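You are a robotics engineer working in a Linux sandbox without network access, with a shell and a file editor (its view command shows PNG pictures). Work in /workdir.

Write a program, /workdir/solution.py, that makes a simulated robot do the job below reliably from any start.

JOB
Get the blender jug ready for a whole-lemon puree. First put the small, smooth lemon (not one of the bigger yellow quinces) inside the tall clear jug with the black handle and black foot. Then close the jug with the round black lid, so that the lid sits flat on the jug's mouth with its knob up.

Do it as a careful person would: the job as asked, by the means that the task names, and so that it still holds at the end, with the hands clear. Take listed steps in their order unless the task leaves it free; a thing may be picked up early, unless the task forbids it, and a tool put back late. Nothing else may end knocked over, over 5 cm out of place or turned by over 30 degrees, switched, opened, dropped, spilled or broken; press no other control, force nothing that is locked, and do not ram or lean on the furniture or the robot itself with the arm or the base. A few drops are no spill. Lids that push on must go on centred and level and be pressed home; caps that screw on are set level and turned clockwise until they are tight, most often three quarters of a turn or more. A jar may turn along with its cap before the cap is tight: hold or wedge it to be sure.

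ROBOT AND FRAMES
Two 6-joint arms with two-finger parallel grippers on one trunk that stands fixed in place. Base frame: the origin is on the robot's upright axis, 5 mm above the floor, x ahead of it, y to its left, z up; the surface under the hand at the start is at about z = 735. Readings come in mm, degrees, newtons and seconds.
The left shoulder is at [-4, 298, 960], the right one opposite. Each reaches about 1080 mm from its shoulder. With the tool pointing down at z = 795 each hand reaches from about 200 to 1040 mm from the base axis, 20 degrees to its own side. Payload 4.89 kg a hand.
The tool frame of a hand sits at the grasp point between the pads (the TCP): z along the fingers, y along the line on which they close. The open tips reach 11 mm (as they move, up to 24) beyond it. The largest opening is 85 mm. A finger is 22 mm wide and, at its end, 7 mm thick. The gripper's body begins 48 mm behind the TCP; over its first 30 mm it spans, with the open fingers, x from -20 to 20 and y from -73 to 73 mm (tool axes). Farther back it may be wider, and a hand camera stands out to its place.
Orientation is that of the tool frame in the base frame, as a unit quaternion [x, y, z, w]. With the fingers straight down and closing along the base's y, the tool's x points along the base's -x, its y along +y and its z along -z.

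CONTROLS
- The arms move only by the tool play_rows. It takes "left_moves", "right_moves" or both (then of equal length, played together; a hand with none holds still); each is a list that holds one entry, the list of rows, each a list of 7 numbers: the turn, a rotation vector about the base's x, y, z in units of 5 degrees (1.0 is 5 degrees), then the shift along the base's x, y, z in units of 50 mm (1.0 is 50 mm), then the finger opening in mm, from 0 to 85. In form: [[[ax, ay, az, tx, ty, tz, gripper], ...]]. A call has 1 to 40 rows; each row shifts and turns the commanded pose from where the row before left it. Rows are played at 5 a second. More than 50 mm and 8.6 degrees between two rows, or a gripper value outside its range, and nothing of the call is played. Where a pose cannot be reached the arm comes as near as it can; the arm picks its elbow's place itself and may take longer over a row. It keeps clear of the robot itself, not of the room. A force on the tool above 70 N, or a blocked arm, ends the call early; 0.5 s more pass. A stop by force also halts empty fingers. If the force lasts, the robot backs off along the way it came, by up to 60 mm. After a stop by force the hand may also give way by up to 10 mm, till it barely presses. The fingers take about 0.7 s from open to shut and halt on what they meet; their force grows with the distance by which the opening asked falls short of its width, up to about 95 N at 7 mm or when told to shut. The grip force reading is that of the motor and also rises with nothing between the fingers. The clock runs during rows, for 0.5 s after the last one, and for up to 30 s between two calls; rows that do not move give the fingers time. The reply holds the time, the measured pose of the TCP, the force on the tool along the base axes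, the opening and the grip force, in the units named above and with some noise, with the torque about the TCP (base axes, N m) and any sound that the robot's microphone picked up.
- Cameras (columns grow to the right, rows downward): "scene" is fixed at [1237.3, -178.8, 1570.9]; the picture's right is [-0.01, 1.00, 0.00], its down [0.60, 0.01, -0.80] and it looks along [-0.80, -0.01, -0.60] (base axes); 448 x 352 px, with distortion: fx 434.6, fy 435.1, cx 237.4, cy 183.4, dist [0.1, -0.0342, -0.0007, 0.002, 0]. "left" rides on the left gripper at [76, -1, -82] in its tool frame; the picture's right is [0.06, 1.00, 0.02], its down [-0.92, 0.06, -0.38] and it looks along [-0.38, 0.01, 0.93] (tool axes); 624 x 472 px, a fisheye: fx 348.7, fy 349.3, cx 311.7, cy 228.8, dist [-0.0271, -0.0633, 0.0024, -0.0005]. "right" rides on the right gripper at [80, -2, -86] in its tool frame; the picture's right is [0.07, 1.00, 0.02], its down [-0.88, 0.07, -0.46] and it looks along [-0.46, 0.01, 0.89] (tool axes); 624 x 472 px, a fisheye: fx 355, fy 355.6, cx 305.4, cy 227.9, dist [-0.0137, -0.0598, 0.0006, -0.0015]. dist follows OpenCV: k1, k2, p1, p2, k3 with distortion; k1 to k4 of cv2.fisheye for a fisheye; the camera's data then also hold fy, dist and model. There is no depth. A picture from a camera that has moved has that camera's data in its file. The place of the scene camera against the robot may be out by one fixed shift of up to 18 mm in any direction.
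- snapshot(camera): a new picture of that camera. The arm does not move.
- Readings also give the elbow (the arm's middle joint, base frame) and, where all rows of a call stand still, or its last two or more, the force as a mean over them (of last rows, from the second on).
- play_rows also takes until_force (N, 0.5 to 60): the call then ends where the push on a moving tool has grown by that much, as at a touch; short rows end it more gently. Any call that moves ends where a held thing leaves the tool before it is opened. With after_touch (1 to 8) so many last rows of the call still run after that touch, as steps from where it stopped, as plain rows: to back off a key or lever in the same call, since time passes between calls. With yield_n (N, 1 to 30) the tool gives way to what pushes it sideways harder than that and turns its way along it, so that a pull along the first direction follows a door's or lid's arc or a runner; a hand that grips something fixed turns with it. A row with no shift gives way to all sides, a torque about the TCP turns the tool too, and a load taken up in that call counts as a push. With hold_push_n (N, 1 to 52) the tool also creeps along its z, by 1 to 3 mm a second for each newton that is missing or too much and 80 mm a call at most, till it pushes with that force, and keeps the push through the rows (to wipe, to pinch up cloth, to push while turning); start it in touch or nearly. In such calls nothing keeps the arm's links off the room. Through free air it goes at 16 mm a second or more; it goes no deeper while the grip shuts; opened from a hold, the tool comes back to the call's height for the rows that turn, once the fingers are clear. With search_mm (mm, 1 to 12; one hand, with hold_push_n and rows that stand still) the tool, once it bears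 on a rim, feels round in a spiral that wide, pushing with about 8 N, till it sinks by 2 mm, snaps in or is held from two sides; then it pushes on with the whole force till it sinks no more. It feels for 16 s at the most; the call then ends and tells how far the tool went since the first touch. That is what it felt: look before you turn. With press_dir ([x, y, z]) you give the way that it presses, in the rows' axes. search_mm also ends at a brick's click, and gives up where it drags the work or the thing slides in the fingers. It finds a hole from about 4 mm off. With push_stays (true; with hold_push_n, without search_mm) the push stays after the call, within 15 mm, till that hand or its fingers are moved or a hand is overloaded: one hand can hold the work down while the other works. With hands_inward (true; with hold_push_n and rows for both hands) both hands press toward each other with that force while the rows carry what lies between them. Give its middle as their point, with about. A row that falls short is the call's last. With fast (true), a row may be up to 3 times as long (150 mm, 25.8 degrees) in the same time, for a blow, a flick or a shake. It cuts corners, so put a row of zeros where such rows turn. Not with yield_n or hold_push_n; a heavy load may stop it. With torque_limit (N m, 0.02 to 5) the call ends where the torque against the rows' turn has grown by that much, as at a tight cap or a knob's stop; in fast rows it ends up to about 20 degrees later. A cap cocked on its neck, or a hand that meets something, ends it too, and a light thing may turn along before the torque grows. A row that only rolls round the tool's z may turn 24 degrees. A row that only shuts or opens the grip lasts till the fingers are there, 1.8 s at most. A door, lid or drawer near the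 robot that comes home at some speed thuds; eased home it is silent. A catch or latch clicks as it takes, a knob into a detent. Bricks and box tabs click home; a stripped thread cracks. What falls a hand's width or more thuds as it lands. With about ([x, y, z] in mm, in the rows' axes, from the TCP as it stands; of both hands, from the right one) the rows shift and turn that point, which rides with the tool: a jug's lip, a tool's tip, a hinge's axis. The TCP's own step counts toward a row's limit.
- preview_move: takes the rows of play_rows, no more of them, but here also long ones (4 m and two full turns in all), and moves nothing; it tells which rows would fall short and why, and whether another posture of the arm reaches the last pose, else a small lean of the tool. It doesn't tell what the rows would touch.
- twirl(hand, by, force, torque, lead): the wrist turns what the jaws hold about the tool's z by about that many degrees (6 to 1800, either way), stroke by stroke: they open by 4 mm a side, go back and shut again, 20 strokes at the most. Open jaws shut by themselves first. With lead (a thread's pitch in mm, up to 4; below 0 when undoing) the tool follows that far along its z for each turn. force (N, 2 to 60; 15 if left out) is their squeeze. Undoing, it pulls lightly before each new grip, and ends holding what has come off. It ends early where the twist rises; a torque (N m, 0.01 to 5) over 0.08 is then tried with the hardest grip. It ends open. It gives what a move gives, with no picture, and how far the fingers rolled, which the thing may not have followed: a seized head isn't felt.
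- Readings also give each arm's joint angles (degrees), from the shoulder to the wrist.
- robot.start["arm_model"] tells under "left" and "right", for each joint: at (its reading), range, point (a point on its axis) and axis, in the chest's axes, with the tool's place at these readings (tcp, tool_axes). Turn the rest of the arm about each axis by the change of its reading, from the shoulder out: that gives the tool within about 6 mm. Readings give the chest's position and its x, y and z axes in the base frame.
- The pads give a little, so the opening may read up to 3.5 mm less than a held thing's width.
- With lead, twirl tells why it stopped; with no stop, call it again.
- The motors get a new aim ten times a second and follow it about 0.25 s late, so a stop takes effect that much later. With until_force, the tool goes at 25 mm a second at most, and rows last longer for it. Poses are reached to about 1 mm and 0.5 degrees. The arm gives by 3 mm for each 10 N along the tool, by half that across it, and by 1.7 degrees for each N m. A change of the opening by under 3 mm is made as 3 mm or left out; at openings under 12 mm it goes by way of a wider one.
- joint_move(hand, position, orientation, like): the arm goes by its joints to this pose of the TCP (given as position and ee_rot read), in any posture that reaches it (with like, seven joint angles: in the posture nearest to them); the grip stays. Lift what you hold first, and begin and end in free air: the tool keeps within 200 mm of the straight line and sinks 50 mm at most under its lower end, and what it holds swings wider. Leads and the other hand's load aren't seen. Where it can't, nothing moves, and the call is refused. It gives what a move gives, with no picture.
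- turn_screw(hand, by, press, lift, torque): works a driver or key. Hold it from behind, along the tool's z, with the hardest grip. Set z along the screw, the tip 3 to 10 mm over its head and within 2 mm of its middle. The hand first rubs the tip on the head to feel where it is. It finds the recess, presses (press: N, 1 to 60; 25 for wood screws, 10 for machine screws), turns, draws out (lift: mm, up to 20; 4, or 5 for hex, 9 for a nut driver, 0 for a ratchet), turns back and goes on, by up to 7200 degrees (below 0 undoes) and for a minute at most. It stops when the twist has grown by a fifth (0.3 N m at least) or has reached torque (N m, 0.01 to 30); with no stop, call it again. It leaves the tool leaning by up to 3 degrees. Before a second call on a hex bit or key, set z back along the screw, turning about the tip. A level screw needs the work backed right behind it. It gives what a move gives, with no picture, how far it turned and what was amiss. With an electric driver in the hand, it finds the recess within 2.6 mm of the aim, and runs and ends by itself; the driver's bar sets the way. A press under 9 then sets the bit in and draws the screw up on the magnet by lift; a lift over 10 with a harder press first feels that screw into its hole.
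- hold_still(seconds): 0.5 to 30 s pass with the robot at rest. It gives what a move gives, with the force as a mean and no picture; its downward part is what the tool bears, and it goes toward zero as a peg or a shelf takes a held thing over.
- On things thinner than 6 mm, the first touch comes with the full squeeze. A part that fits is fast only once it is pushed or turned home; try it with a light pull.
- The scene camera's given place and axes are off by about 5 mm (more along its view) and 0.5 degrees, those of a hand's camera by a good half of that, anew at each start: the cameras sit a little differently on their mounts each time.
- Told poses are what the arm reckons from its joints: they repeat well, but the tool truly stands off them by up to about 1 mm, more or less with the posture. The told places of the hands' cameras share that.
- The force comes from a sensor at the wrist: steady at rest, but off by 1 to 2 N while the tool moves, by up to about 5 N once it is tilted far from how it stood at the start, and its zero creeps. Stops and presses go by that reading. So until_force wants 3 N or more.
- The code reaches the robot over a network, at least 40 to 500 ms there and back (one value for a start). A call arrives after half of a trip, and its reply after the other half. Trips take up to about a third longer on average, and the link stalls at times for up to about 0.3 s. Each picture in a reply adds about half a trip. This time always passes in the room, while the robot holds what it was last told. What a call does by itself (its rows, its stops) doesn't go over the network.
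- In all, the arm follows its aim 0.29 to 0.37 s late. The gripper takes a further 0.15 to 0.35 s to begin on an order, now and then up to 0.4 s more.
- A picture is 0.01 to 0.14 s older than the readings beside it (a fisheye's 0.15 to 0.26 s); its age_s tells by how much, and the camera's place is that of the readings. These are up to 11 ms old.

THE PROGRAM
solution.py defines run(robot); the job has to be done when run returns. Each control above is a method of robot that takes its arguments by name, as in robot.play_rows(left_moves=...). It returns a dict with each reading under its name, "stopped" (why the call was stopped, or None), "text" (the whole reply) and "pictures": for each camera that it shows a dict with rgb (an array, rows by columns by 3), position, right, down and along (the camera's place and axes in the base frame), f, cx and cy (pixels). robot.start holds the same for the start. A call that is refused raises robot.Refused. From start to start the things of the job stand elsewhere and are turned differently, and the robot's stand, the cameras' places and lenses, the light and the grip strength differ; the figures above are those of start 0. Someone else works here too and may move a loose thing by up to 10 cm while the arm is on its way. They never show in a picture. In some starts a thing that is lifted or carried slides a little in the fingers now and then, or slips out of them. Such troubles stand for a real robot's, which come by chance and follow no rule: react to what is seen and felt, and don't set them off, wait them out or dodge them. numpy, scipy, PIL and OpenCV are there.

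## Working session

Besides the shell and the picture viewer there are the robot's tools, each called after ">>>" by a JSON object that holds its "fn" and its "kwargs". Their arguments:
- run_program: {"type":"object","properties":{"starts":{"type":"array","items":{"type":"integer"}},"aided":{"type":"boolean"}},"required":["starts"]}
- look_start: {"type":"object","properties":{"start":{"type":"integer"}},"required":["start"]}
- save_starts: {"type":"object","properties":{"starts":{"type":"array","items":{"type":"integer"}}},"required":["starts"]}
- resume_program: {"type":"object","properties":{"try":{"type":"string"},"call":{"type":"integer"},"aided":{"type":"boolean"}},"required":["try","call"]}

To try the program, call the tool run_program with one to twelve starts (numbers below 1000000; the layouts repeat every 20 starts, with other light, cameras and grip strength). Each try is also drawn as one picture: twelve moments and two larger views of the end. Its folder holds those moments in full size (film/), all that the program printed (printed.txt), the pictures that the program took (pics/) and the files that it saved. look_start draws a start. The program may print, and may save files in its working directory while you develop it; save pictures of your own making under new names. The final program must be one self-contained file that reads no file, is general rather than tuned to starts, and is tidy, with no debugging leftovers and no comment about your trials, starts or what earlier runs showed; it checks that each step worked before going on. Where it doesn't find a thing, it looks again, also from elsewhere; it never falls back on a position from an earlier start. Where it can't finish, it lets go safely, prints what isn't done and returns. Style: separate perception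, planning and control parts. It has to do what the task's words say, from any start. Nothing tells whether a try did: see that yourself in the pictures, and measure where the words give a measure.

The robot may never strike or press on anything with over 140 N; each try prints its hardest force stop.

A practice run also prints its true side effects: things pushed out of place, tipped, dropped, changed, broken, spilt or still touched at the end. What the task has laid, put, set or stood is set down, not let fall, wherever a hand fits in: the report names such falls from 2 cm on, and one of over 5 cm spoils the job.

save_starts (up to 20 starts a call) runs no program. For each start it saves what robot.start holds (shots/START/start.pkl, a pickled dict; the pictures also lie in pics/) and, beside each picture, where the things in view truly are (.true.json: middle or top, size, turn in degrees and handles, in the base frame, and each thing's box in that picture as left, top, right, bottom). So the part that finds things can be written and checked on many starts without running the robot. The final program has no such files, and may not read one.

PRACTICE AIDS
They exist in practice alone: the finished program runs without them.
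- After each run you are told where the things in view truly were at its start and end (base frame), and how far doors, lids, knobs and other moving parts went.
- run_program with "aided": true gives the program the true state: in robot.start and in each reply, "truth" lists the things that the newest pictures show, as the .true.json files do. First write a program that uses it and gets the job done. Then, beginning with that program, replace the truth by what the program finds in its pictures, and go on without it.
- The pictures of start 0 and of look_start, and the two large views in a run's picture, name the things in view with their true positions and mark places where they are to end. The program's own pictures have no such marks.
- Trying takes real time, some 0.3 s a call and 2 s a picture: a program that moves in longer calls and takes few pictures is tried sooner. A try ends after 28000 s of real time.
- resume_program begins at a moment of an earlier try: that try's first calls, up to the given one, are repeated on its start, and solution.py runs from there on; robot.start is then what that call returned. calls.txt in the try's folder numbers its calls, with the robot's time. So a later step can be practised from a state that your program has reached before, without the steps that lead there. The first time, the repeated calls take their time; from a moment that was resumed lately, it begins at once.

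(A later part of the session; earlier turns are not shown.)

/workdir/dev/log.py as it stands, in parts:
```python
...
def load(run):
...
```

```bash
cd /workdir; cat $(ls -d runs/*_start25 | tail -1)/out.txt
```

```text
1 z2 57.1>67.1/0.2! 57.1>58.3/8.5 (array([-1.3,  1.1,  2.2]), 19, -97.0) [0.4, -0.2, -0.5]
2 z7 56.1>57.6/10.7! 56.1>57.6/7.6 (array([-0.5, -0.2,  8.1]), 19, -95.0) [0.2, 0.8, -1.0]
3 z12 56.6>66.4/0.8! 56.6>58.3/5.8 (array([-1. , -0.4, 12. ]), 19, -96.0) [0.6, -0.2, -0.7]
6 z7 55.9>56.8/4.6! 55.9>56.3/2.7 (array([-0.3, -1. ,  7.7]), 19, -111.0) [1.7, -0.2, -0.6]
27 z12 53.4>55.2/6.0! 53.4>54.8/8.6 (array([ 0.7, -0.1, 12.6]), 19, -96.0) [0.2, 0.0, 0.3]
29 z2 52.6>55.2/7.5! 52.6>54.8/11.1 (array([-0.1, -0.3,  2.3]), 19, -103.0) [1.0, 0.4, 0.1]
35 z12 turning
39 z12 46.9>47.3/0.0! 46.9>47.3/0.7 (array([ 0.1, -0.6, 11. ]), 20, -112.0) [1.1, -0.3, -0.9]
49 z2 42.8>43.1/0.9! 42.8>43.1/1.8 (array([-1.3, -0.6,  3. ]), 20, -111.0) [1.2, 0.3, -1.6]
99 z12 39.5>39.6/0.0! 39.5>39.6/0.5 (array([-0.8,  0.2, 12.5]), 20, -98.0) [1.2, -0.4, -0.6]
102 z7 37.7>47.3/0.0! 37.7>38.5/4.5 (array([-0.5, -0.2,  6.8]), 20, -97.0) [1.3, -0.3, -1.3]
108 z-3 37.5>38.5/3.5! 37.5>38.1/2.6 (array([-0.2, -0.4, -3.6]), 20, -102.0) [0.8, 0.0, -1.1]
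112 z-3 35.4>37.2/9.7! 35.4>36.7/8.2 (array([-0.8,  0.1, -2.5]), 20, -109.0) [-0.2, -0.3, 0.0]
148 z-3 35.2>36.7/4.5! 35.2>37.2/0.1! (array([ 0. ,  0. , -2.9]), 20, -102.0) [1.1, 0.2, -1.0]
151 z12 33.6>35.2/9.5! 33.6>34.3/4.7 (array([ 0.2, -0.5, 12.4]), 20, -102.0) [0.7, -0.2, -0.9]
154 z7 32.1>34.1/7.3! 32.1>34.1/7.2 (array([ 0.4, -0.2,  7.6]), 20, -102.0) [1.0, -0.6, -1.6]
z -3 kicks 3 mean [ 7.5 42.  43.6]
z 2 kicks 3 mean [ 9.4 41.5 43.6]
z 7 kicks 4 mean [10.  41.5 43.6]
z 12 kicks 5 mean [ 9.5 41.5 43.6]
base 32.6 from 57.0
```

```bash
cd /workdir; python3 - <<'E'
import glob,json,cv2,numpy as np
rows=[]
for run in ['024_start214','024_start216','024_start215']:
    ps=sorted(glob.glob(f'runs/{run}/pics/*_right.json'))
    P=[np.array(json.load(open(p))['position']) for p in ps]
    i=next(i for i in range(len(P)-1) if np.linalg.norm(P[i]-P[i+1])<3 and P[i][1]<-200)
    a,b=(cv2.imread(ps[k].replace('json','png'))[150:420,150:490] for k in (i,i+1))
    rows.append(np.hstack([a,b,np.clip(cv2.absdiff(a,b)*2.0,0,255).astype(np.uint8)]))
cv2.imwrite('v/a.jpg',np.vstack(rows))
E
```

```text
(no output)
```

View /workdir/v/a.jpg

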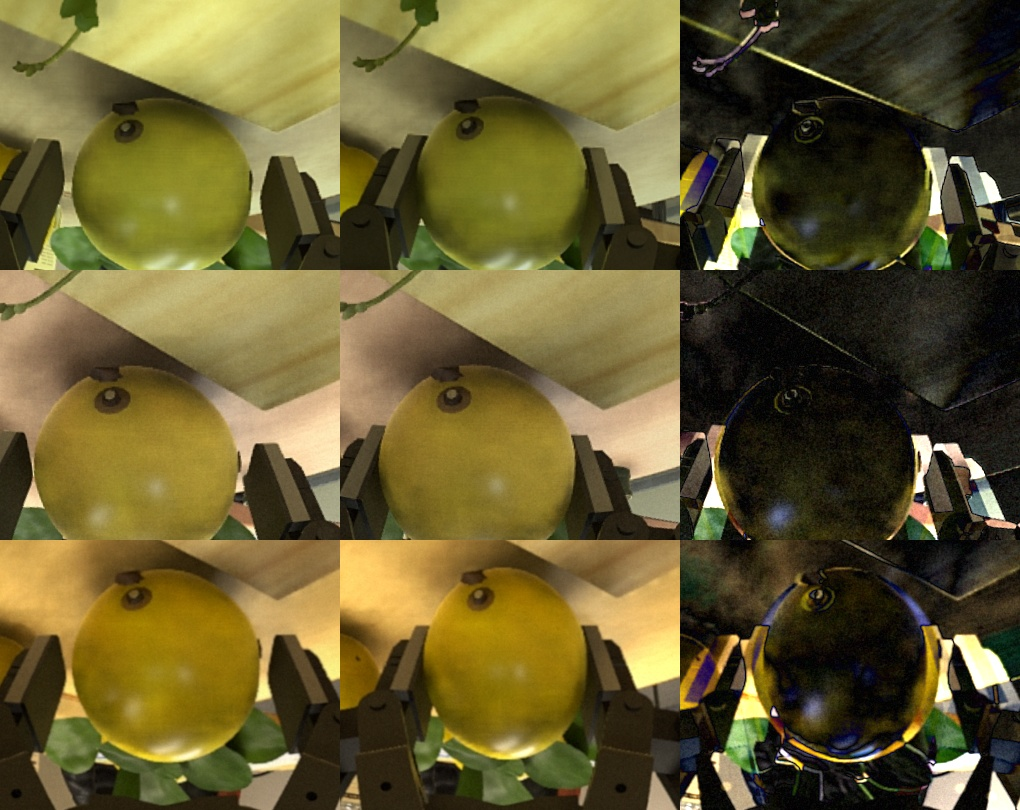

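```bash
cd /workdir && ls && cat build.sh && wc -l src/*.py
```

```text
build.sh
dev
pics
runs
shots
solution.py
src
start0
v
#!/bin/sh
cd /workdir; if [ "$1" = final ]; then cat src/[a-e]_*.py > solution.py; else cat src/[a-e]_*.py src/z_dev.py > solution.py; fi; python3 -c "import solution"; rm -rf __pycache__
   95 src/a_head.py
  556 src/b_perception.py
  214 src/c_planning.py
  128 src/d_control.py
  395 src/e_task.py
   73 src/z_dev.py
 1461 total
```

```bash
cd /workdir && cat src/a_head.py src/b_perception.py
```

```text
"""Put the lemon into the blender jug, then close the jug with its lid.

Lengths are in mm, angles in degrees and forces in N, all in the base frame
unless a name or a docstring says otherwise.
"""
from dataclasses import dataclass, field, replace
from functools import cached_property

import cv2
import numpy as np
from scipy import ndimage
from scipy.optimize import least_squares
from scipy.spatial import cKDTree
from scipy.spatial.transform import Rotation

HANDS = ("left", "right")
SIDE = {"left": 1, "right": -1}
OTHER = {"left": "right", "right": "left"}
UP = np.array([0.0, 0.0, 1.0])
FULL_OPENING = 85.0

# Proportions of the blender, in lid radii. They say where to start looking and feeling.
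LID_EDGE_HEIGHT = 0.24   # the lid's edge above its underside
LID_HEIGHT = 0.53        # the knob's top above the underside
LID_PLUG_DEPTH = 0.165   # the part that enters the mouth
KNOB_WIDTH = 0.71
MOUTH_RADIUS = 0.94
JUG_HEIGHT = 2.77
FOOT_RADIUS = 0.69
FOOT_HEIGHT = 0.36
HUB_RADIUS = 0.39        # the steel disc in the jug's floor
LEMON_RADIUS = 0.40


def unit(vectors):
    vectors = np.asarray(vectors, float)
    return vectors / np.maximum(np.linalg.norm(vectors, axis=-1, keepdims=True), 1e-9)


def heading(azimuth):
    """Level unit vector(s) at the given azimuth(s)."""
    angle = np.radians(azimuth)
    return np.stack([np.cos(angle), np.sin(angle), np.zeros_like(angle)], axis=-1)


def azimuth_of(vector):
    return float(np.degrees(np.arctan2(vector[1], vector[0])))


def at_height(point, height):
    return np.array([point[0], point[1], height], float)


def level_distance(a, b):
    return np.linalg.norm((np.asarray(a) - np.asarray(b))[..., :2], axis=-1)


def plane_axes(normal):
    """Two unit vectors (rows) across the normal."""
    first = unit(np.cross([0.0, 1.0, 0.0], normal))
    return np.array([first, np.cross(normal, first)])


def box_points(xs, ys, zs):
    return np.stack(np.meshgrid(xs, ys, zs, indexing="ij"), axis=-1).reshape(-1, 3).astype(float)


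@dataclass
class Pose:
    position: np.ndarray
    rotation: Rotation

    @property
    def lean(self):
        """How far the fingers point off straight down."""
        return float(np.degrees(np.arccos(np.clip(-self.rotation.as_matrix()[2, 2], -1, 1))))

    def to_base(self, points):
        return self.position + self.rotation.apply(np.array(points, float))

    def inverse(self):
        return Pose(-self.rotation.inv().apply(self.position), self.rotation.inv())

    def shifted(self, shift):
        return Pose(self.position + shift, self.rotation)

    def offset(self, tool_shift):
        return Pose(self.to_base(tool_shift), self.rotation)


def tip_reach(opening):
    """How far the finger tips stand out beyond the TCP; they swing on an arc."""
    return float(np.interp(opening, [0, 30, 50, 70, 85], [24, 23.5, 21.5, 17, 11]))


# ----------------------------------------------------------------------------
# Perception
# ----------------------------------------------------------------------------

class View:
    """A picture with its camera model. Layers are looked up by points in space."""

    def __init__(self, picture):
        self.rgb = cv2.GaussianBlur(np.asarray(picture["rgb"], np.float32), (0, 0), 0.7)
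        self.position = np.array(picture["position"], float)
        self.axes = unit([picture["right"], picture["down"], picture["along"]])
        self.focal = np.array([picture["f"], picture.get("fy", picture["f"])])
        self.middle = np.array([picture["cx"], picture["cy"]])
        self.dist = np.r_[picture.get("dist", []), np.zeros(5)]
        self.fisheye = picture.get("model") == "fisheye"
        self.usable = np.ones(self.rgb.shape[:2], np.uint8)

    def project(self, points):
        """Pixels of the points, and whether they lie inside the lens's field."""
        local = (np.asarray(points, float) - self.position) @ self.axes.T
        across = np.maximum(np.hypot(local[..., 0], local[..., 1]), 1e-9)
        angle = np.arctan2(across, local[..., 2])
        limit = 1.05 if self.fisheye else 0.75
        way = local[..., :2] / across[..., None]
        theta = np.minimum(angle, limit + 0.15)[..., None]
        if self.fisheye:
            ideal = way * theta * np.polyval([*self.dist[3::-1], 1], theta ** 2)
        else:
            k1, k2, p1, p2, k3 = self.dist[:5]
            flat, r2 = way * np.tan(theta), np.tan(theta) ** 2
            ideal = (flat * (np.polyval([k3, k2, k1, 1], r2) + 2 * (flat @ [p2, p1])[..., None])
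                     + r2 * [p2, p1])
        return ideal * self.focal + self.middle, angle < limit

    def hide(self, points):
        """Rule out the part of the picture that a convex body covers."""
        hull = cv2.convexHull(np.round(self.project(points)[0]).astype(np.int32))
        cv2.fillConvexPoly(self.usable, hull, 0)
        cv2.polylines(self.usable, [hull], True, 0, 24)

    def hide_gripper(self, tool, opening):
        pad, tip = opening / 2, tip_reach(opening)
        for side in (-1, 1):
            finger = box_points([-11, 11], [side * pad, side * (pad + 8)], [tip, tip - 38])
            pivot = box_points([-15, 15], [side * (pad + 33)], [tip - 45, tip - 58])
            root = box_points([-20, 20], [side * 8, side * 73], [-70])
            self.hide(tool.to_base(np.vstack([finger, pivot])))
            self.hide(tool.to_base(np.vstack([finger[1::2], pivot, root])))
        self.hide(tool.to_base(box_points([-20, 20], [-40, 0, 40], [-60, -80])))

    def sample(self, layer, points):
        """The named layer at the points, NaN where they are not in view."""
        pixels, in_field = self.project(points)
        places = [pixels[..., 1], pixels[..., 0]]
        values = ndimage.map_coordinates(getattr(self, layer), places, order=1, mode="nearest")
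        values[(ndimage.map_coordinates(self.usable, places, order=0) == 0) | ~in_field] = np.nan
        return values

    @cached_property
    def brightness(self):
        """About 1 on the light worktop, whatever the exposure."""
        value = self.rgb.max(axis=2)
        return value / np.float32(max(np.percentile(value, 88), 1.0))

    @cached_property
    def black(self):
        saturation = np.ptp(self.rgb, axis=2) / (self.rgb.max(axis=2) + 60)
        return np.clip((0.68 - self.brightness) / 0.25, 0, 1) * np.clip((0.32 - saturation) / 0.14, 0, 1)

    @cached_property
    def whiteness(self):
        return self.rgb.min(axis=2) * self.brightness / np.maximum(self.rgb.max(axis=2), 1)

    @cached_property
    def shade(self):
        """Steps up by the same amount behind tinted glass, on any background."""
        return -np.log(self.rgb.mean(axis=2) + 15)

    @cached_property
    def green(self):
        return np.log((self.rgb[..., 1] + 25) / (self.rgb[..., 0] + 25))

    @cached_property
    def yellow(self):
        """About 0 on the worktop, whatever the colour of the light."""
        ratio = np.log((self.rgb[..., :2].min(axis=2) + 25) / (self.rgb[..., 2] + 25))
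        yellow = np.clip(ratio - 3.5 * np.maximum(self.green - 0.07, 0), -0.1, 1.3)
        return yellow - np.median(yellow[self.brightness > 0.75])


@dataclass
class Shot:
    """A hand camera's picture, with the pose and opening of that hand."""
    picture: dict
    tool: Pose
    opening: float

    def view(self, mount):
        view = View(self.picture)
        view.position += self.tool.rotation.apply(mount)
        view.hide_gripper(self.tool, self.opening)
        return view


def mount_error(shots):
    """How far (tool axes) a hand camera truly sits from its told place, judged by the open finger pads."""
    sightings = [(View(shot.picture), shot.tool, shot.opening) for shot in shots]

    def contrast(errors):
        best = 0.0
        for view, tool, opening in sightings:
            face, back, tip = opening / 2, opening / 2 + 7.5, tip_reach(opening) - 0.7
            edges = [([10, face + 1.5, tip], [10, back - 1.5, tip], [0.85, 0, 0.55]),
                     ([8, face, tip], [-10, face, tip], [0, -1, 0]),
                     ([-12, face, tip - 3], [-12, face, tip - 28], [0, -1, 0]),
                     ([10, back, tip - 2], [10, back, tip - 7], [0, 1, 0])]
            shades = []
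            for gap in (-0.6, 0.6):
                points = np.vstack([(np.linspace(a, b, 6) + gap * np.array(outward)) * [1, side, 1]
                                    for a, b, outward in edges for side in (-1, 1)])
                shades.append(view.sample("shade", tool.to_base(points) - tool.rotation.apply(errors)[:, None]))
            best = np.fmax(best, shades[0] - shades[1])
        return np.tanh(best).mean(axis=1)

    error = np.zeros(3)
    for span, count in ((12.0, 25), (2.0, 17)):
        errors = error + box_points(*[np.linspace(-span, span, count)] * 3)
        scores = contrast(errors)
        error = errors[np.argmax(scores)]
    return error if scores.max() > 0.35 else np.zeros(3)


@dataclass
class Disc:
    """A circle in space: the lid's edge or the jug's mouth."""
    centre: np.ndarray
    radius: float
    slope: np.ndarray = field(default_factory=lambda: np.zeros(2))
    support: float = 0.0

    @property
    def normal(self):
        return unit([*self.slope, 1.0])

    @property
    def tilt(self):
        return np.degrees(np.arctan(np.linalg.norm(self.slope)))

    def outline(self, eye, count=120):
        outward = heading(np.arange(count) * 360 / count)[:, :2] @ plane_axes(self.normal)
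        return self.centre + self.radius * outward, outward

    def misfit(self, eye, rays):
        depth = (self.centre - eye) @ self.normal / (rays @ self.normal)
        return np.linalg.norm(eye + depth[:, None] * rays - self.centre, axis=1) - self.radius

    def changed(self, change):
        return Disc(self.centre + change[:3], self.radius + change[3], self.slope + change[4:])

    def moved(self, pose):
        normal = pose.rotation.apply(self.normal)
        return Disc(pose.to_base(self.centre), self.radius, normal[:2] / normal[2])


@dataclass
class Ball:
    """A fruit."""
    centre: np.ndarray
    radius: float
    support: float = 0.0

    def outline(self, eye, count=72):
        sight = self.centre - eye
        ratio = min(self.radius ** 2 / (sight @ sight), 0.9)
        outward = heading(np.arange(count) * 360 / count)[:, :2] @ plane_axes(unit(sight))
        return self.centre - ratio * sight + self.radius * np.sqrt(1 - ratio) * outward, outward

    def misfit(self, eye, rays):
        return np.linalg.norm(np.cross(rays, self.centre - eye), axis=1) - self.radius

    def changed(self, change):
        return Ball(self.centre + change[:3], self.radius + change[3])


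@dataclass(frozen=True)
class Edge:
    """How an outline shows: a layer that is higher inside by at least a step.

    A glass rim shows as several steps of either sign, of which the outermost counts,
    and is lost wherever the eye looks at the wall below it from outside.
    """
    layer: str
    step: float
    roughness: float
    glass: bool = False


LID_EDGE = Edge("shade", 0.15, 0.8)
GLASS_EDGE = Edge("shade", 0.016, 0.8, glass=True)
FRUIT_EDGE = Edge("yellow", 0.07, 1.3)


def edge_rays(view, shape, edge, reach):
    """Rays to the steps found across the shape's outline, and how many places were in view."""
    points, outward = shape.outline(view.position)
    pixel = np.linalg.norm(shape.centre - view.position) / view.focal[0]
    count = int(np.ceil(max(2 * reach / pixel, 4))) + 3
    offsets = np.arange(-count, count + 1) * pixel / 2
    along = unit(np.roll(points, 1, axis=0) - np.roll(points, -1, axis=0))
    probes = points[:, None] + offsets[:, None] * outward[:, None]
    profile = np.mean([view.sample(edge.layer, probes + k * pixel * along[:, None])
                       for k in (-1.5, 0, 1.5)], axis=0)
    seen = ~np.isnan(profile).any(axis=1)
    if edge.glass:
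        seen &= np.sum((view.position - points) * outward, axis=1) < 0
    steps, offsets = profile[seen, :-6] - profile[seen, 6:], offsets[3:-3]
    best = np.argmax(steps, axis=1)
    if edge.glass:
        steps = np.abs(steps)
        clear = steps > np.maximum(edge.step, 0.25 * steps.max(axis=1, keepdims=True))
        peaks = clear & (steps == ndimage.maximum_filter1d(steps, 5, mode="constant", cval=np.inf))
        best = np.argmax(peaks * np.arange(len(offsets)), axis=1)
    rows, inner = np.arange(len(best)), np.clip(best, 1, len(offsets) - 2)
    before, peak, after = (steps[rows, inner + k] for k in (-1, 0, 1))
    place = offsets[inner] + pixel / 4 * (before - after) / np.minimum(before - 2 * peak + after, -1e-6)
    found = (best == inner) & (peak > edge.step)
    hits = points[seen] + place[:, None] * outward[seen]
    return unit(hits[found] - view.position), int(seen.sum())


def fit_outline(shape, views, edge, leeway, reaches=(6.0, 5.0, 4.0, 3.0)):
    """Fit a shape to its outline in the views. Leeway says how sure each parameter already is."""
    leeway = np.asarray(leeway, float)
    scales = [max(edge.roughness, 0.8 * np.linalg.norm(shape.centre - v.position) / v.focal[0])
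              for v in views]
    change, fitted = np.zeros(len(leeway)), shape
    for reach in reaches:
        found = [edge_rays(view, fitted, edge, reach) for view in views]

        def misfits(candidate):
            return np.concatenate([candidate.misfit(view.position, rays) / scale
                                   for view, (rays, _), scale in zip(views, found, scales)])

        def residuals(amounts):
            errors = misfits(shape.changed(amounts * leeway))
            return np.r_[np.sign(errors) * np.sqrt(np.log1p(errors ** 2)), amounts]

        change = least_squares(residuals, change, max_nfev=30).x
        fitted = shape.changed(change * leeway)
    in_view = max(sum(count for _, count in found), 0.35 * len(shape.outline(views[0].position)[0]))
    return replace(fitted, support=float(np.sum(np.abs(misfits(fitted)) < 1.5) / in_view))


def search_circle(view, edge, centre, normal, radii, window):
    """The best circle in a plane within a window round the centre: (centre, radius, score)."""
    cell = max(1.0, np.linalg.norm(centre - view.position) / view.focal[0])
    half = int((window + max(radii)) / cell) + 3
    steps = np.arange(-half, half + 1) * cell
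    grid = np.stack(np.meshgrid(steps, steps, indexing="ij"), axis=-1)
    points = centre + grid @ plane_axes(normal)
    image = ndimage.gaussian_filter(view.sample(edge.layer, points), 1.0, truncate=2.0)
    slopes = np.nan_to_num(np.array(np.gradient(image)))
    slopes /= np.linalg.norm(slopes, axis=0) + edge.step / 2
    distance = np.linalg.norm(grid, axis=-1)
    best = (centre, radii[0], -1.0)
    for radius in radii:
        crop = slice(half - int(radius / cell) - 2, half + int(radius / cell) + 3)
        ring = np.maximum(1 - np.abs(distance[crop, crop] - radius) / cell, 0)
        kernel = -unit(grid[crop, crop]) * (ring / ring.sum())[..., None]
        score = sum(cv2.filter2D(slopes[k], -1, kernel[..., k], borderType=cv2.BORDER_CONSTANT)
                    for k in range(2))
        score[distance > window] = -1
        at = np.unravel_index(np.argmax(score), score.shape)
        if score[at] > best[2]:
            best = (points[at], float(radius), float(score[at]))
    return best


class PlanView:
    """A level grid on which the layers of several views are merged."""

    def __init__(self, low, high, cell):
        self.cell = cell
        xs, ys = (np.arange(a, b, cell) for a, b in zip(low[:2], high[:2]))
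        self.points = box_points(xs, ys, [0]).reshape(len(xs), len(ys), 3)

    def merge(self, views, layer, height):
        """The layer at that height; steep and near views count most. NaN where unseen."""
        points = self.points + height * UP
        total, weights = 0.0, 0.0
        for view in views:
            values = view.sample(layer, points)
            distance = np.linalg.norm(points - view.position, axis=-1)
            weight = ~np.isnan(values) * ((view.position[2] - height) / distance) ** 4 / distance
            total, weights = total + weight * np.nan_to_num(values), weights + weight
        return np.where(weights > 0, total / np.maximum(weights, 1e-30), np.nan)

    def ring_mean(self, image, inner, outer, facing=None):
        """The mean over a ring round each cell, or over the sixth of it at an azimuth."""
        steps = np.arange(-int(outer / self.cell), int(outer / self.cell) + 1) * self.cell
        offsets = box_points(steps, steps, [0]).reshape(len(steps), len(steps), 3)
        distance = np.linalg.norm(offsets, axis=-1)
        kernel = ((distance >= inner) & (distance <= outer)).astype(float)
        if facing is not None:
            kernel *= unit(offsets) @ heading(facing) > 0.86
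        seen = cv2.filter2D(1.0 - np.isnan(image), -1, kernel)
        total = cv2.filter2D(np.nan_to_num(image), -1, kernel)
        return np.where(seen > 0.5 * kernel.sum(), total / np.maximum(seen, 1), np.nan)

    def peaks(self, score, height, spacing, least):
        """Local maxima as (point, score), best first."""
        score = np.nan_to_num(score)
        tops = (score == ndimage.maximum_filter(score, int(2 * spacing / self.cell))) & (score > least)
        return sorted(zip(self.points[tops] + height * UP, score[tops]), key=lambda peak: -peak[1])


def worktop_plan():
    return PlanView((150, -900), (1200, 900), 5.0)


def local_plan(centre, half_width):
    return PlanView(centre - half_width, centre + half_width, 4.0)


def best_views(views, shape, count):
    """The views that show the shape most fully and steeply."""
    def quality(view):
        seen = np.mean(~np.isnan(view.sample("shade", shape.outline(view.position)[0])))
        return seen ** 3 * unit(view.position - shape.centre)[2]
    return sorted(views, key=quality, reverse=True)[:count]


def inside_values(view, shape, layer, extent=0.85):
    """The layer's values over the face of a shape."""
    points, _ = shape.outline(view.position)
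    middle = points.mean(axis=0)
    shares = extent * np.sqrt(np.linspace(0.01, 1, 24))
    values = view.sample(layer, middle + shares[:, None, None] * (points - middle))
    values = values[~np.isnan(values)]
    return values if len(values) else np.zeros(1)


def is_lid(views, disc):
    return (disc.support > 0.55 and 55 < disc.radius < 95
            and max(inside_values(view, disc, "black").mean() for view in views) > 0.7)


def find_lid(views, heights):
    """Sweep level planes through the views for the plainest black disc."""
    plan, guesses = worktop_plan(), []
    for height in heights:
        black = plan.merge(views, "black", height)
        for radius in (63.0, 71.0, 79.0):
            score = plan.ring_mean(black, 0, radius - 4) - plan.ring_mean(black, radius + 4, radius + 22)
            guesses += [(value, Disc(point, radius)) for point, value in plan.peaks(score, height, 60, 0.4)]
    guesses.sort(key=lambda guess: -guess[0])
    tried, lids = [], []
    for value, guess in guesses:
        if len(tried) < 6 and all(np.linalg.norm(guess.centre - other) > 50 for other in tried):
            tried.append(guess.centre)
            nearest = best_views(views, guess, 4)
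            disc = fit_outline(guess, nearest, LID_EDGE, [30, 30, 40, 15, 0, 0], (14.0, 8.0, 4.0))
            if is_lid(nearest, disc):
                lids.append((value * disc.support, disc))
    return max(lids, key=lambda lid: lid[0])[1] if lids else None


def find_jug_feet(views, worktop, lid_radius, plan):
    """Places, best first, where a dark ring with a steel middle stands on the worktop."""
    height, foot, hub = worktop + FOOT_HEIGHT * lid_radius, FOOT_RADIUS * lid_radius, HUB_RADIUS * lid_radius
    bright, white = (plan.merge(views, layer, height) for layer in ("brightness", "whiteness"))
    middle, sectors = plan.ring_mean(white, 0, 0.9 * hub), []
    for facing in np.arange(0.0, 360.0, 60.0):
        darker = (plan.ring_mean(bright, 1.2 * foot, 1.6 * foot, facing)
                  - plan.ring_mean(bright, 1.15 * hub, 0.95 * foot, facing))
        whiter = middle - plan.ring_mean(white, 1.15 * hub, 0.95 * foot, facing)
        sectors.append(np.nan_to_num(np.minimum(darker, whiter)))
    score = np.sort(sectors, axis=0)[:4].mean(axis=0)
    return plan.peaks(score, height, 60, 0.04)[:3]


def measure_disc(views, guess, edge, window):
    """Place, height and size of a level circle from views taken side by side."""
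    radii = np.arange(0.82 * guess.radius, 1.18 * guess.radius, 1.0)
    circles = [search_circle(view, edge, guess.centre, UP, radii, window) for view in views]
    centre, radius = cross_circles(views, circles)
    starts = [guess, Disc(centre, radius)] if abs(centre[2] - guess.centre[2]) < 60 else [guess]
    return max((fit_outline(start, views, edge, [10, 10, 15, 5, 0, 0]) for start in starts),
               key=lambda disc: disc.support)


def cross_circles(views, circles):
    """The centre where the sights to the circles cross, and the radius at that distance."""
    across = [np.eye(3) - np.outer(*[unit(circle[0] - view.position)] * 2) for view, circle in zip(views, circles)]
    centre = np.linalg.lstsq(sum(across), sum(a @ view.position for a, view in zip(across, views)), rcond=None)[0]
    radii = [radius * np.linalg.norm(centre - view.position) / np.linalg.norm(point - view.position)
             for view, (point, radius, _) in zip(views, circles)]
    return centre, float(np.median(radii))


def track_disc(view, disc, edge, window):
    """Where a circle of about that height, tilt and size is now."""
    radii = disc.radius * np.arange(0.92, 1.09, 0.02)
    centre, radius, _ = search_circle(view, edge, disc.centre, disc.normal, radii, window)
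    found = fit_outline(Disc(centre, radius, disc.slope), [view], edge, [10, 10, 0, 2, 0, 0])
    return replace(found, radius=disc.radius)


def foot_share(views, mouth, worktop):
    """How much of a dark foot shows straight under a mouth."""
    size = mouth.radius / MOUTH_RADIUS
    foot = Disc(at_height(mouth.centre, worktop + FOOT_HEIGHT * size), 0.85 * FOOT_RADIUS * size)
    return np.mean([view.sample("brightness", foot.outline(view.position)[0]) < 0.6 for view in views])


def track_mouth(views, mouth, worktop):
    """Where the jug's mouth is now, if it stands within a hand's width of where it was."""
    shifts = [np.zeros(3), *(80 * heading(np.arange(0.0, 360.0, 45.0)))]
    found = [track_disc(view, replace(mouth, centre=mouth.centre + shift), GLASS_EDGE, 48.0)
             for view in views for shift in shifts]
    return max(found, key=lambda disc: disc.support + min(foot_share(views, disc, worktop), 0.6))


def is_mouth(views, disc, worktop, lid_radius):
    """Whether a circle suits the lid in size and height, and stands over a dark foot."""
    return (disc.support > 0.55 and abs(disc.radius / lid_radius - MOUTH_RADIUS) < 0.08
            and abs((disc.centre[2] - worktop) / lid_radius - JUG_HEIGHT) < 0.5
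            and foot_share(views, disc, worktop) > 0.35)


def fit_tilted_lid(views, guess):
    """The place and tilt of the lid's edge, whose size is known."""
    return fit_outline(guess, views, LID_EDGE, [10, 10, 6, 0.2, 0.15, 0.15], (14.0, 8.0, 4.0, 2.0))


def find_fruit(views, worktop, plan):
    """Round yellow things that lie on the worktop."""
    height, fruit = worktop + 32.0, []
    yellow = np.tanh(np.maximum(plan.merge(views, "yellow", height), 0) / 0.2)
    score = plan.ring_mean(yellow, 0, 26) - 0.7 * plan.ring_mean(yellow, 38, 50)
    for point, _ in plan.peaks(score, height, 22, 0.15)[:24]:
        view, *others = best_views(views, Ball(point, 36.0), 3)
        centre, radius, _ = search_circle(view, FRUIT_EDGE, point, unit(view.position - point),
                                          np.arange(20.0, 50.0, 1.5), 24.0)
        ball = fit_outline(Ball(centre, radius), [view], FRUIT_EDGE, [10, 10, 0, 5], (4.0, 3.0))
        sight = ball.centre - view.position
        scale = (view.position[2] - worktop) / (-sight[2] + ball.radius)
        if ball.support > 0.4:
            resting = Ball(view.position + scale * sight, scale * ball.radius)
            fruit.append(fit_outline(resting, [view, *others], FRUIT_EDGE, [10, 10, 10, 3], (8.0, 5.0, 3.0)))
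    fruit.sort(key=lambda ball: -ball.support)
    return [ball for i, ball in enumerate(fruit) if ball.support > 0.35
            and all(level_distance(ball.centre, other.centre) > 25 for other in fruit[:i])]


def measure_ball(views, guess, window=25.0):
    """Place and size of a fruit from views taken side by side."""
    radii = np.arange(0.7 * guess.radius, 1.5 * guess.radius, 1.0)
    circles = [search_circle(view, FRUIT_EDGE, guess.centre, unit(view.position - guess.centre), radii, window)
               for view in views]
    centre, radius = cross_circles(views, circles)
    if np.linalg.norm(centre - guess.centre) > 80:
        return replace(guess, support=0.0)
    return fit_outline(Ball(centre, radius), views, FRUIT_EDGE, [10, 10, 15, 5], (4.0, 3.0))


def track_ball(view, ball, window):
    """Where a fruit of known size is now, across the line of sight."""
    sight = unit(view.position - ball.centre)
    centre, radius, _ = search_circle(view, FRUIT_EDGE, ball.centre, sight,
                                      ball.radius * np.arange(0.94, 1.1, 0.03), window)
    found = fit_outline(Ball(centre, radius), [view], FRUIT_EDGE, [3, 3, 3, 3], (4.0, 3.0))
    shift = found.centre - ball.centre
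    return Ball(found.centre - (shift @ sight) * sight, ball.radius, found.support)


def refine_ball(views, ball):
    """The exact place of a fruit of known size, from views that cross on it."""
    return fit_outline(ball, views, FRUIT_EDGE, [6, 6, 6, 1], (10.0, 5.0, 3.0))


def leaves_came_along(before, after):
    """Whether leaves kept their place in the picture while the hand moved."""
    def leaves(view):
        dark = view.brightness < 0.6
        return dark & (view.green > max(np.median(view.green[dark]), 0) + 0.1) & (view.usable > 0)
    first, second = leaves(before), leaves(after)
    return first.sum() > 1000 and np.sum(first & second) > 0.7 * np.sum(first | second)


def clutter_points(views, ball, worktop):
    """Points round a fruit that look like something other than bare wood from every side."""
    steps = np.arange(-200.0, 201.0, 4.0)
    points = box_points(steps, steps, np.arange(16.0, 130.0, 4.0)) + at_height(ball.centre, worktop)
    floor = box_points(steps, steps, [0]) + at_height(ball.centre, worktop)
    points = points[np.linalg.norm(points - ball.centre, axis=1) > ball.radius]
    votes = np.zeros(len(points))
    for view in views:
        if np.isnan(view.sample("yellow", floor)).all():
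            continue
        yellow, bright = (view.sample(layer, points) - np.nanmedian(view.sample(layer, floor))
                          for layer in ("yellow", "brightness"))
        dark = bright < -0.4
        odd = (np.abs(yellow) > 0.3) | dark
        sights = points - view.position
        on_fruit = (ball.misfit(view.position, unit(sights)) < 3) & ~dark
        behind = np.linalg.norm(sights, axis=1) > np.linalg.norm(ball.centre - view.position)
        kept = np.isnan(yellow) | np.where(on_fruit, behind, odd)
        points, votes = points[kept], (votes + (odd & ~on_fruit))[kept]
    return points[votes >= 3]


def skin(view, ball):
    """How bright and yellow a fruit's face is, and the shares of it that a dark calyx and leaves cover."""
    bright, yellow, green = (inside_values(view, ball, layer, 0.8) for layer in ("brightness", "yellow", "green"))
    lit = bright >= np.median(bright)
    dark, leafy = bright < 0.62 * np.median(bright[lit]), green > np.median(green[lit]) + 0.04
    return np.median(bright[lit]), np.median(yellow[lit]), np.mean(dark & ~leafy), np.mean(dark & leafy)


def lemon_doubt(views, ball, floor, lemon_radius):
    """Low for a small, smooth, yellow ball that rests on the floor; over 1 for anything else."""
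    bright, yellow, calyx, leaves = np.median([skin(view, ball) for view in views], axis=0)
    gap = ball.centre[2] - ball.radius - floor
    distance = np.linalg.norm(ball.centre - views[0].position)
    blurred_size = 1 + (distance - 410) / 3000
    doubts = [abs(ball.radius / lemon_radius - blurred_size) / 0.1, (abs(gap - 4) - 12) / 20,
              (0.6 - ball.support) / 0.2, (distance - 500) / 400,
              (0.75 - bright) / 0.25, (0.1 - yellow) / 0.1, min(calyx / 0.08, 0.5), leaves / 0.4]
    return float(np.linalg.norm(np.maximum(doubts, 0)))


def likely_lemons(views, worktop, lemon_radius, plan):
    """The fruit on the plan, the most lemon-like first."""
    return sorted(find_fruit(views, worktop, plan),
                  key=lambda ball: lemon_doubt(best_views(views, ball, 1), ball, worktop, lemon_radius))


def holds_lemon(views, mouth, worktop):
    """Whether views into the jug's mouth show the lemon on its floor."""
    size = mouth.radius / MOUTH_RADIUS
    guess = Ball(at_height(mouth.centre, worktop + (FOOT_HEIGHT + LEMON_RADIUS) * size), LEMON_RADIUS * size)
    ball = measure_ball(views, guess, 35.0)
    return (ball.support > 0.45 and level_distance(ball.centre, mouth.centre) < mouth.radius - 25
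            and abs(ball.centre[2] - guess.centre[2]) < 30 and abs(ball.radius / guess.radius - 1) < 0.2
            and all(inside_values(view, ball, "yellow").mean() > 0.05 for view in views))


def looks_unchanged(before, after, centre, half_width):
    """Whether a level patch is the same in two views."""
    points = local_plan(centre, half_width).points + centre[2] * UP
    first, second = (view.sample("shade", points) for view in (before, after))
    seen = ~np.isnan(first + second)
    return seen.mean() > 0.5 and np.corrcoef(first[seen], second[seen])[0, 1] > 0.9
```

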